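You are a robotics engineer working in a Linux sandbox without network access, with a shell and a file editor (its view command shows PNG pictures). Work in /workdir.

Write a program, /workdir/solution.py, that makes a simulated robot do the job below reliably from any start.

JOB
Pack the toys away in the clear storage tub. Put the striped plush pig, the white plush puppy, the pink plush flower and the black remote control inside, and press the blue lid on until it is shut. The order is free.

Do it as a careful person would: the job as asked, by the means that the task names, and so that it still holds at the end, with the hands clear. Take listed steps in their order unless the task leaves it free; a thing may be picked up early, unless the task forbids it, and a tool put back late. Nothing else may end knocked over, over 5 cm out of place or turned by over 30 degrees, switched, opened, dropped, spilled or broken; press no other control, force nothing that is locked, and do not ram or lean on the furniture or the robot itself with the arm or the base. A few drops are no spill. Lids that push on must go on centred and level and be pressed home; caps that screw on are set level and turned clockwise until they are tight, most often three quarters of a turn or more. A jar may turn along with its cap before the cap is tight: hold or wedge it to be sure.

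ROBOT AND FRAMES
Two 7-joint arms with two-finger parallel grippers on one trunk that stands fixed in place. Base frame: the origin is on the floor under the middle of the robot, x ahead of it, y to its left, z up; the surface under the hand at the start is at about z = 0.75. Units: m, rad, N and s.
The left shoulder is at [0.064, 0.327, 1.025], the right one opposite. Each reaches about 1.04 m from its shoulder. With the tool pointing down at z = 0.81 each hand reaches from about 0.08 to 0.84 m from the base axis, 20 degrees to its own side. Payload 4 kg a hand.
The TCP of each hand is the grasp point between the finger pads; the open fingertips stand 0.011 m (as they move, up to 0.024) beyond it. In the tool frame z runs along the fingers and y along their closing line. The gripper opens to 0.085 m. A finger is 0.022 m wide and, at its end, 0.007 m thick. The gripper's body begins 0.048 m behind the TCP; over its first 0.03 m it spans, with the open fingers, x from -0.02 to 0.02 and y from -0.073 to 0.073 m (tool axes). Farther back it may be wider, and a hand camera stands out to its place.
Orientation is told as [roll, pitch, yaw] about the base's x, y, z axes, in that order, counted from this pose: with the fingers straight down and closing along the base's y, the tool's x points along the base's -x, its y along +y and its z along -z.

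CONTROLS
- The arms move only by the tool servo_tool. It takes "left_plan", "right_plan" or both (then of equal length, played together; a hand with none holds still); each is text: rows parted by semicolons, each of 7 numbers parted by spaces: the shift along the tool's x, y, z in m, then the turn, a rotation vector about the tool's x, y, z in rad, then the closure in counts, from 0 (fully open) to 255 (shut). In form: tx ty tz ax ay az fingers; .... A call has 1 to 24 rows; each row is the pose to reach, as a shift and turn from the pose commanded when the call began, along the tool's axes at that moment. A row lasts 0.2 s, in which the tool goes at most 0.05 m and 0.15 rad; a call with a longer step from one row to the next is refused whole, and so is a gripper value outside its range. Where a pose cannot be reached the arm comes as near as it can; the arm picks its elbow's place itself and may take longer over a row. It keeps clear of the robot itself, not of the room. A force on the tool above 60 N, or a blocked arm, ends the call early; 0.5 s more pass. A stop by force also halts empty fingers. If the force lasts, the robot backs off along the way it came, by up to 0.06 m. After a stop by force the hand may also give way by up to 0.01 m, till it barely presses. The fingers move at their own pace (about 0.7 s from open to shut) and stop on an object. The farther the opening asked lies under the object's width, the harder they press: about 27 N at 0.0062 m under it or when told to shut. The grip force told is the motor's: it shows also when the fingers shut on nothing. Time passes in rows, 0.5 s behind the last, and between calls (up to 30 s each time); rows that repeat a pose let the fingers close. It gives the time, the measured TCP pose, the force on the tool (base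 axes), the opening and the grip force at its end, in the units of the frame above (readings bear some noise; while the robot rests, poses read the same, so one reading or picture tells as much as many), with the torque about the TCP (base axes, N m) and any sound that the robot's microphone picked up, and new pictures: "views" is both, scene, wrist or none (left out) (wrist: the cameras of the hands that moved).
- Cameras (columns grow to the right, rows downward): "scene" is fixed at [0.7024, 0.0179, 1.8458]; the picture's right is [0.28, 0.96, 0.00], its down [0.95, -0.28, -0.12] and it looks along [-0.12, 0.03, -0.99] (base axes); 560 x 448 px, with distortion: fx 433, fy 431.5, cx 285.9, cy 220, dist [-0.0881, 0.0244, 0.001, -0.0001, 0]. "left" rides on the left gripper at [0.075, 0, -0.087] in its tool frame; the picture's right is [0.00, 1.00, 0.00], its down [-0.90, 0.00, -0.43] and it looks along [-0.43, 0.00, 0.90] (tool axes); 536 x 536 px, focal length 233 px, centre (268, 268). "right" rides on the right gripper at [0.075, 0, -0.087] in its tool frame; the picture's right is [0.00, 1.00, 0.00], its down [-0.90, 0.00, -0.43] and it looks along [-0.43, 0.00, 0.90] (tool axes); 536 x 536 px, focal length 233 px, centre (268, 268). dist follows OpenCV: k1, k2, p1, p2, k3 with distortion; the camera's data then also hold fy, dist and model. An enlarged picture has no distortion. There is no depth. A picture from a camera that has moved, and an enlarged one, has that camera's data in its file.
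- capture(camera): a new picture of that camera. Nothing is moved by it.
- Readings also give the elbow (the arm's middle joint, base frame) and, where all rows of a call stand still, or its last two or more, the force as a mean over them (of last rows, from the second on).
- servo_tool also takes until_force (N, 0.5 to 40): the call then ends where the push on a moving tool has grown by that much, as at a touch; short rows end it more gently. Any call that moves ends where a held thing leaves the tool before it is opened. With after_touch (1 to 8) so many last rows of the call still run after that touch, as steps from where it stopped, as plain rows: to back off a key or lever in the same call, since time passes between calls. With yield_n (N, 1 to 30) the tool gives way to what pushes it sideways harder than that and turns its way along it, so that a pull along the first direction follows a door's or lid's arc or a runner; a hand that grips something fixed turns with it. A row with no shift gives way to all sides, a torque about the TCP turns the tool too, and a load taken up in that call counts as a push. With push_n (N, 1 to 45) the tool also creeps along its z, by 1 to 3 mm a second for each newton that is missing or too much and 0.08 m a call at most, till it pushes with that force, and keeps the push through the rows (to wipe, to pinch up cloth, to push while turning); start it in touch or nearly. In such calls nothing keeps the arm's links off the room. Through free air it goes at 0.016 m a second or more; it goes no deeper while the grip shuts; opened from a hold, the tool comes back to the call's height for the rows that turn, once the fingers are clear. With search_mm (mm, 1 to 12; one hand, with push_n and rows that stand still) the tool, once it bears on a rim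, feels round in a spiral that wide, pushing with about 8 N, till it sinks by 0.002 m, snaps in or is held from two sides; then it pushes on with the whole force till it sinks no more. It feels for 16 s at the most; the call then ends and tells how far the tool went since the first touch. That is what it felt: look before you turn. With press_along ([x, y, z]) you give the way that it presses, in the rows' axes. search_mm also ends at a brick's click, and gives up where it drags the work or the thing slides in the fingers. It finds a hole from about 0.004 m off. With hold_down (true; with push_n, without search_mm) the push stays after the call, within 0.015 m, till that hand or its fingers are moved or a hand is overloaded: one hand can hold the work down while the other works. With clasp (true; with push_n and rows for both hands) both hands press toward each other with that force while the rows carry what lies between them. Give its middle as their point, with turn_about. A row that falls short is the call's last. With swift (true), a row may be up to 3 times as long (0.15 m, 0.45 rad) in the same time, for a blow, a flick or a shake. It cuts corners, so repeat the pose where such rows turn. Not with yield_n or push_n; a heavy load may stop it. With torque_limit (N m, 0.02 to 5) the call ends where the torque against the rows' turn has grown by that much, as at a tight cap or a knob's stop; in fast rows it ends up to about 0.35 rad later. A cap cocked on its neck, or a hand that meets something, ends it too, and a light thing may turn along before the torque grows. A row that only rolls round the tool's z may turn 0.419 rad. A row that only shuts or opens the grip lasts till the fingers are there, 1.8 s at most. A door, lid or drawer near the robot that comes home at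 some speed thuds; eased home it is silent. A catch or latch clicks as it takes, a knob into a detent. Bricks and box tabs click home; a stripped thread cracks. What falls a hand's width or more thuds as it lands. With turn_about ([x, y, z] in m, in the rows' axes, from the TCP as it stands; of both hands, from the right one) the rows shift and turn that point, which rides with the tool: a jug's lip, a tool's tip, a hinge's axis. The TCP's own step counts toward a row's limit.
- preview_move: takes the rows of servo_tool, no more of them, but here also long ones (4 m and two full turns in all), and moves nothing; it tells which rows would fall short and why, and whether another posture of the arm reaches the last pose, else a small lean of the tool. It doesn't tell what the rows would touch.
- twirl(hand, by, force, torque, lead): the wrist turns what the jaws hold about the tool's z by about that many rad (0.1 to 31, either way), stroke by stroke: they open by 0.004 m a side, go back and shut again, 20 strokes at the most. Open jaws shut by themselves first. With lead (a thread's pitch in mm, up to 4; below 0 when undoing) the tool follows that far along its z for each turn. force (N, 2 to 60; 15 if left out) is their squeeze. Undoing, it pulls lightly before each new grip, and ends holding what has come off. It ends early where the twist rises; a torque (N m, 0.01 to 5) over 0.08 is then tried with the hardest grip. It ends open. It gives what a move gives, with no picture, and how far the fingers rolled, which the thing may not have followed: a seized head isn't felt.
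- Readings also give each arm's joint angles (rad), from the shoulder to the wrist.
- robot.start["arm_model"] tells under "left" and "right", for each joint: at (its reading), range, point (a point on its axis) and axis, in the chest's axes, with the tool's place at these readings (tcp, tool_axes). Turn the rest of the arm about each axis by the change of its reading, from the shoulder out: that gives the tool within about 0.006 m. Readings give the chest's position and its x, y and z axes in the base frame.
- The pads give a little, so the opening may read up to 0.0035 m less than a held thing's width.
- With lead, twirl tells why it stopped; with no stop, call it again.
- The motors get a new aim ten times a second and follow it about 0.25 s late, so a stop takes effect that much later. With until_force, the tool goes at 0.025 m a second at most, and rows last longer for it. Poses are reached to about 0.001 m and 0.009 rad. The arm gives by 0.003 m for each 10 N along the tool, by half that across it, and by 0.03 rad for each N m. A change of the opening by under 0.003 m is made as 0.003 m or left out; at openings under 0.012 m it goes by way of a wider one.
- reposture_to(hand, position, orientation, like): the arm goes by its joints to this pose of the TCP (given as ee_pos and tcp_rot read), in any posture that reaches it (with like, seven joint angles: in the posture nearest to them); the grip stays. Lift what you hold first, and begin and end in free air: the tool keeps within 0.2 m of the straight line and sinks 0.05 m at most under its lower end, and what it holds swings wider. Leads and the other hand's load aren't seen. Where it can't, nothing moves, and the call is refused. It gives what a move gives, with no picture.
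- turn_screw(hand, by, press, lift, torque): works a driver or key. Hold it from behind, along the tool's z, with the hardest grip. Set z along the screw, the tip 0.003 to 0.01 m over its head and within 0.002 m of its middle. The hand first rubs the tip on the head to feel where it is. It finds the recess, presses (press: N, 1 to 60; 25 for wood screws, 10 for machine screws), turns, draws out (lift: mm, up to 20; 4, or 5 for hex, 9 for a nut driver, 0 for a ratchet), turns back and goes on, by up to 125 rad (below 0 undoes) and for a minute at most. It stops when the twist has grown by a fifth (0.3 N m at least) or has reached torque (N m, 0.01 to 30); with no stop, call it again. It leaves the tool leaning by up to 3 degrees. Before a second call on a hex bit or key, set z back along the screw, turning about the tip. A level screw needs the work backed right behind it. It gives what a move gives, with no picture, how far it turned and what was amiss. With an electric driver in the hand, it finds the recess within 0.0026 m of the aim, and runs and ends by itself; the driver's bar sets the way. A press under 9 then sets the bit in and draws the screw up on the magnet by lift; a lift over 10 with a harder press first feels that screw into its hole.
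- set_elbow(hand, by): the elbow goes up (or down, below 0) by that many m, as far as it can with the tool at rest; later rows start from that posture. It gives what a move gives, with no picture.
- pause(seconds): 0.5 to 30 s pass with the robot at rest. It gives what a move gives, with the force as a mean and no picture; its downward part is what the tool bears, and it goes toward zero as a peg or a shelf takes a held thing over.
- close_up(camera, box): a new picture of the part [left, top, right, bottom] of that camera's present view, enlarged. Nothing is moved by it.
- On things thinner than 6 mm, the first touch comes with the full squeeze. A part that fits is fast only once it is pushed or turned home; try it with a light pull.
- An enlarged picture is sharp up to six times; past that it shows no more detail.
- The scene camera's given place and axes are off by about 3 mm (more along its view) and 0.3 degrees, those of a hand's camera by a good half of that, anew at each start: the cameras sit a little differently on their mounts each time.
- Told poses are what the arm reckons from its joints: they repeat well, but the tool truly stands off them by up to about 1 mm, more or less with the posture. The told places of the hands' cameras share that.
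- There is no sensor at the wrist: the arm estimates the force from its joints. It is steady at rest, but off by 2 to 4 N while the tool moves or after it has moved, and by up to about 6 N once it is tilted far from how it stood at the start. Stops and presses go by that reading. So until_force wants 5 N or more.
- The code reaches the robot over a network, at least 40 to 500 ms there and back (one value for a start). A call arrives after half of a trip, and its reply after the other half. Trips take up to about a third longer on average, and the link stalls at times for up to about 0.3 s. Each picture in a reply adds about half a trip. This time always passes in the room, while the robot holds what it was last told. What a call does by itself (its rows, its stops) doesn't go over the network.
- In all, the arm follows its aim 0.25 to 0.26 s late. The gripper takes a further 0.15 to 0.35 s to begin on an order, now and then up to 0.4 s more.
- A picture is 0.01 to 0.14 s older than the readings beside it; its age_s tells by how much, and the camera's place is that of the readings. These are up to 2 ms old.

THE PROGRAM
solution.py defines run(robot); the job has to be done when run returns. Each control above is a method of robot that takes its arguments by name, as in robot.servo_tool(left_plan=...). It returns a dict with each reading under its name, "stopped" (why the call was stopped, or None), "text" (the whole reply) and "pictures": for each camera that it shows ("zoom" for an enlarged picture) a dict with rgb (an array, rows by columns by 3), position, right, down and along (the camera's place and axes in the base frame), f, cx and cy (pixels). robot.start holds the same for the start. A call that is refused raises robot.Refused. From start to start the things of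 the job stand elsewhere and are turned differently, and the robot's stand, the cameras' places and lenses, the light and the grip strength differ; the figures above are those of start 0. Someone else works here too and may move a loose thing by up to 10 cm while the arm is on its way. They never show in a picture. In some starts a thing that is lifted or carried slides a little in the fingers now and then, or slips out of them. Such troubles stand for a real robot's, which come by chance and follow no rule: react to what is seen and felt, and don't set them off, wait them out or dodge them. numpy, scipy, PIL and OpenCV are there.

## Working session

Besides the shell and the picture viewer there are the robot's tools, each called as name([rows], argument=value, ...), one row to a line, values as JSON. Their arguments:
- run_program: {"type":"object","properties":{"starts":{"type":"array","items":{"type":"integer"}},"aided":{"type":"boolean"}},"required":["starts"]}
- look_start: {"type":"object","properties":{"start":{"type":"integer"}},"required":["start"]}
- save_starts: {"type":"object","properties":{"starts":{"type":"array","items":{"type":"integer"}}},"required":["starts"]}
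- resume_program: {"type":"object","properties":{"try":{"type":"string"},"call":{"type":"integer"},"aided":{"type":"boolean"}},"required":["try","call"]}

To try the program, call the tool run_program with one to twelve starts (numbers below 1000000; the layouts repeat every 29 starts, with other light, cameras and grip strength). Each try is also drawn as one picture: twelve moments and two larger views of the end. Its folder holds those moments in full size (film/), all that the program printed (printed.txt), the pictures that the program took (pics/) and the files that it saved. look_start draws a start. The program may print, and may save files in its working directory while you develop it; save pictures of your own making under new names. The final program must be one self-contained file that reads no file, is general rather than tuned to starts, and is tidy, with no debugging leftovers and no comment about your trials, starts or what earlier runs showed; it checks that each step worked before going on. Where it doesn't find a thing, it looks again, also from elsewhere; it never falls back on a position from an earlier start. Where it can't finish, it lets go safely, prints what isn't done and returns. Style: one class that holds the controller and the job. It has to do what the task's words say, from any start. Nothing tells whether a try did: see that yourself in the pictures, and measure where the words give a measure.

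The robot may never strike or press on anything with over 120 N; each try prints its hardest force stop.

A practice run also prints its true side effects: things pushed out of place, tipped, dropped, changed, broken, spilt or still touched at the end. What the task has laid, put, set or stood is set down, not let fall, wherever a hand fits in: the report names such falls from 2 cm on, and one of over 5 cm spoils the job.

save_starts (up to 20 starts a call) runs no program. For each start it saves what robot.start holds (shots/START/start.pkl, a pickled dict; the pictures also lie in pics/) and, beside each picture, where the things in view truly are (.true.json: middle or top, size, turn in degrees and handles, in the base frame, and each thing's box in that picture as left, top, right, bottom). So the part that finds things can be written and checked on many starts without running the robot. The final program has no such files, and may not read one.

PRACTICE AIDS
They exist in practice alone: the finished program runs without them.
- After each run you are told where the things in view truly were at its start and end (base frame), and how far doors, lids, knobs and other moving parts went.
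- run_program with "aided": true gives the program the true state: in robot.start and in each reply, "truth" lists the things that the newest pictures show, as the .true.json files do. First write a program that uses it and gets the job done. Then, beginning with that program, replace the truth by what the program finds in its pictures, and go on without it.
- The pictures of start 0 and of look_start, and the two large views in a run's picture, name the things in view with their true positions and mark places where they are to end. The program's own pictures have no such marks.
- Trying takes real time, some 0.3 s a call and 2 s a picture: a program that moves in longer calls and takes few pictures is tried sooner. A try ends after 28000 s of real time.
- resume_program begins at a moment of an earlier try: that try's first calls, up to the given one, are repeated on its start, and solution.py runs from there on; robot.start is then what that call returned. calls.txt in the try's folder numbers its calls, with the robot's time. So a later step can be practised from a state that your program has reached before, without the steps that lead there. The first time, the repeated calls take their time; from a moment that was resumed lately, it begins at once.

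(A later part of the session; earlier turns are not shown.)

View /tmp/ends.png

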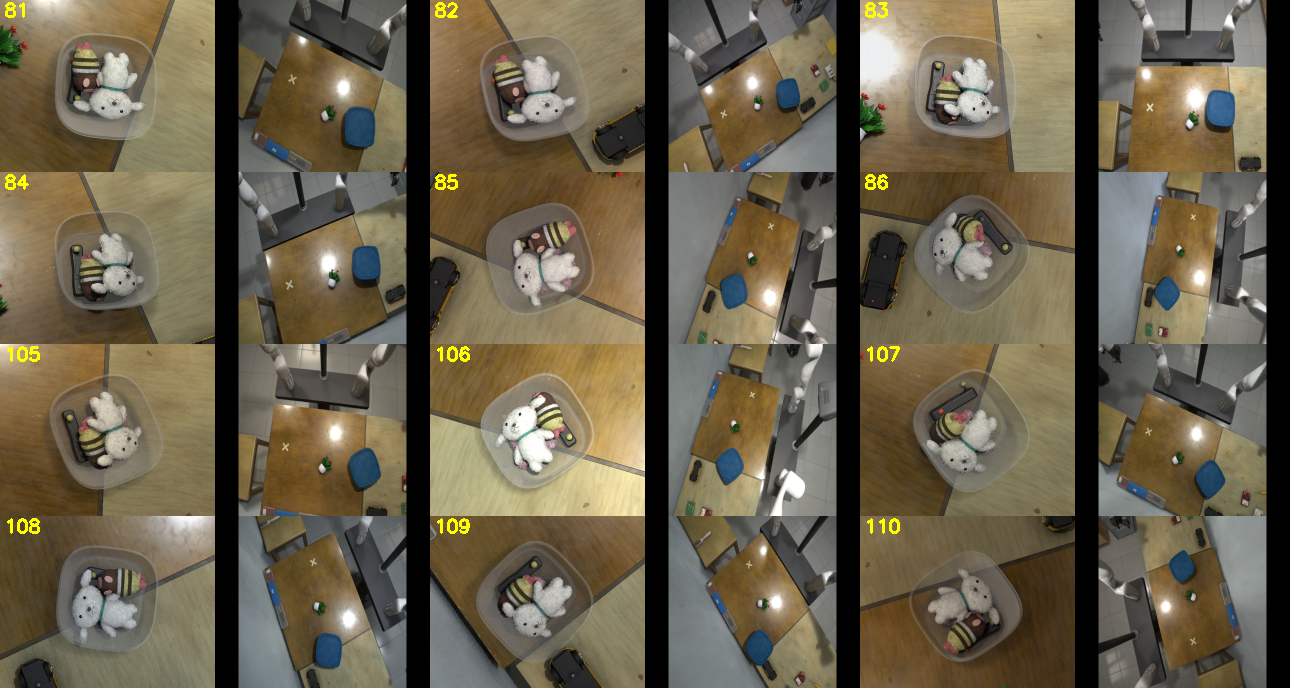

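```bash
cd /workdir && cmp solution.py dev/main_v9.py && echo same && python3 -m py_compile solution.py && echo compiles && wc -l solution.py && grep -nE "open\(|truth|pickle|imwrite|\.save\(|^import|^from|^class |^def " solution.py
```

```text
same
compiles
1020 solution.py
9:from itertools import product
11:import cv2
12:import numpy as np
13:from numpy.linalg import norm
14:from scipy import fft, ndimage, optimize
15:from scipy.spatial.transform import Rotation
90:class Packer:
1019:def run(robot):
```

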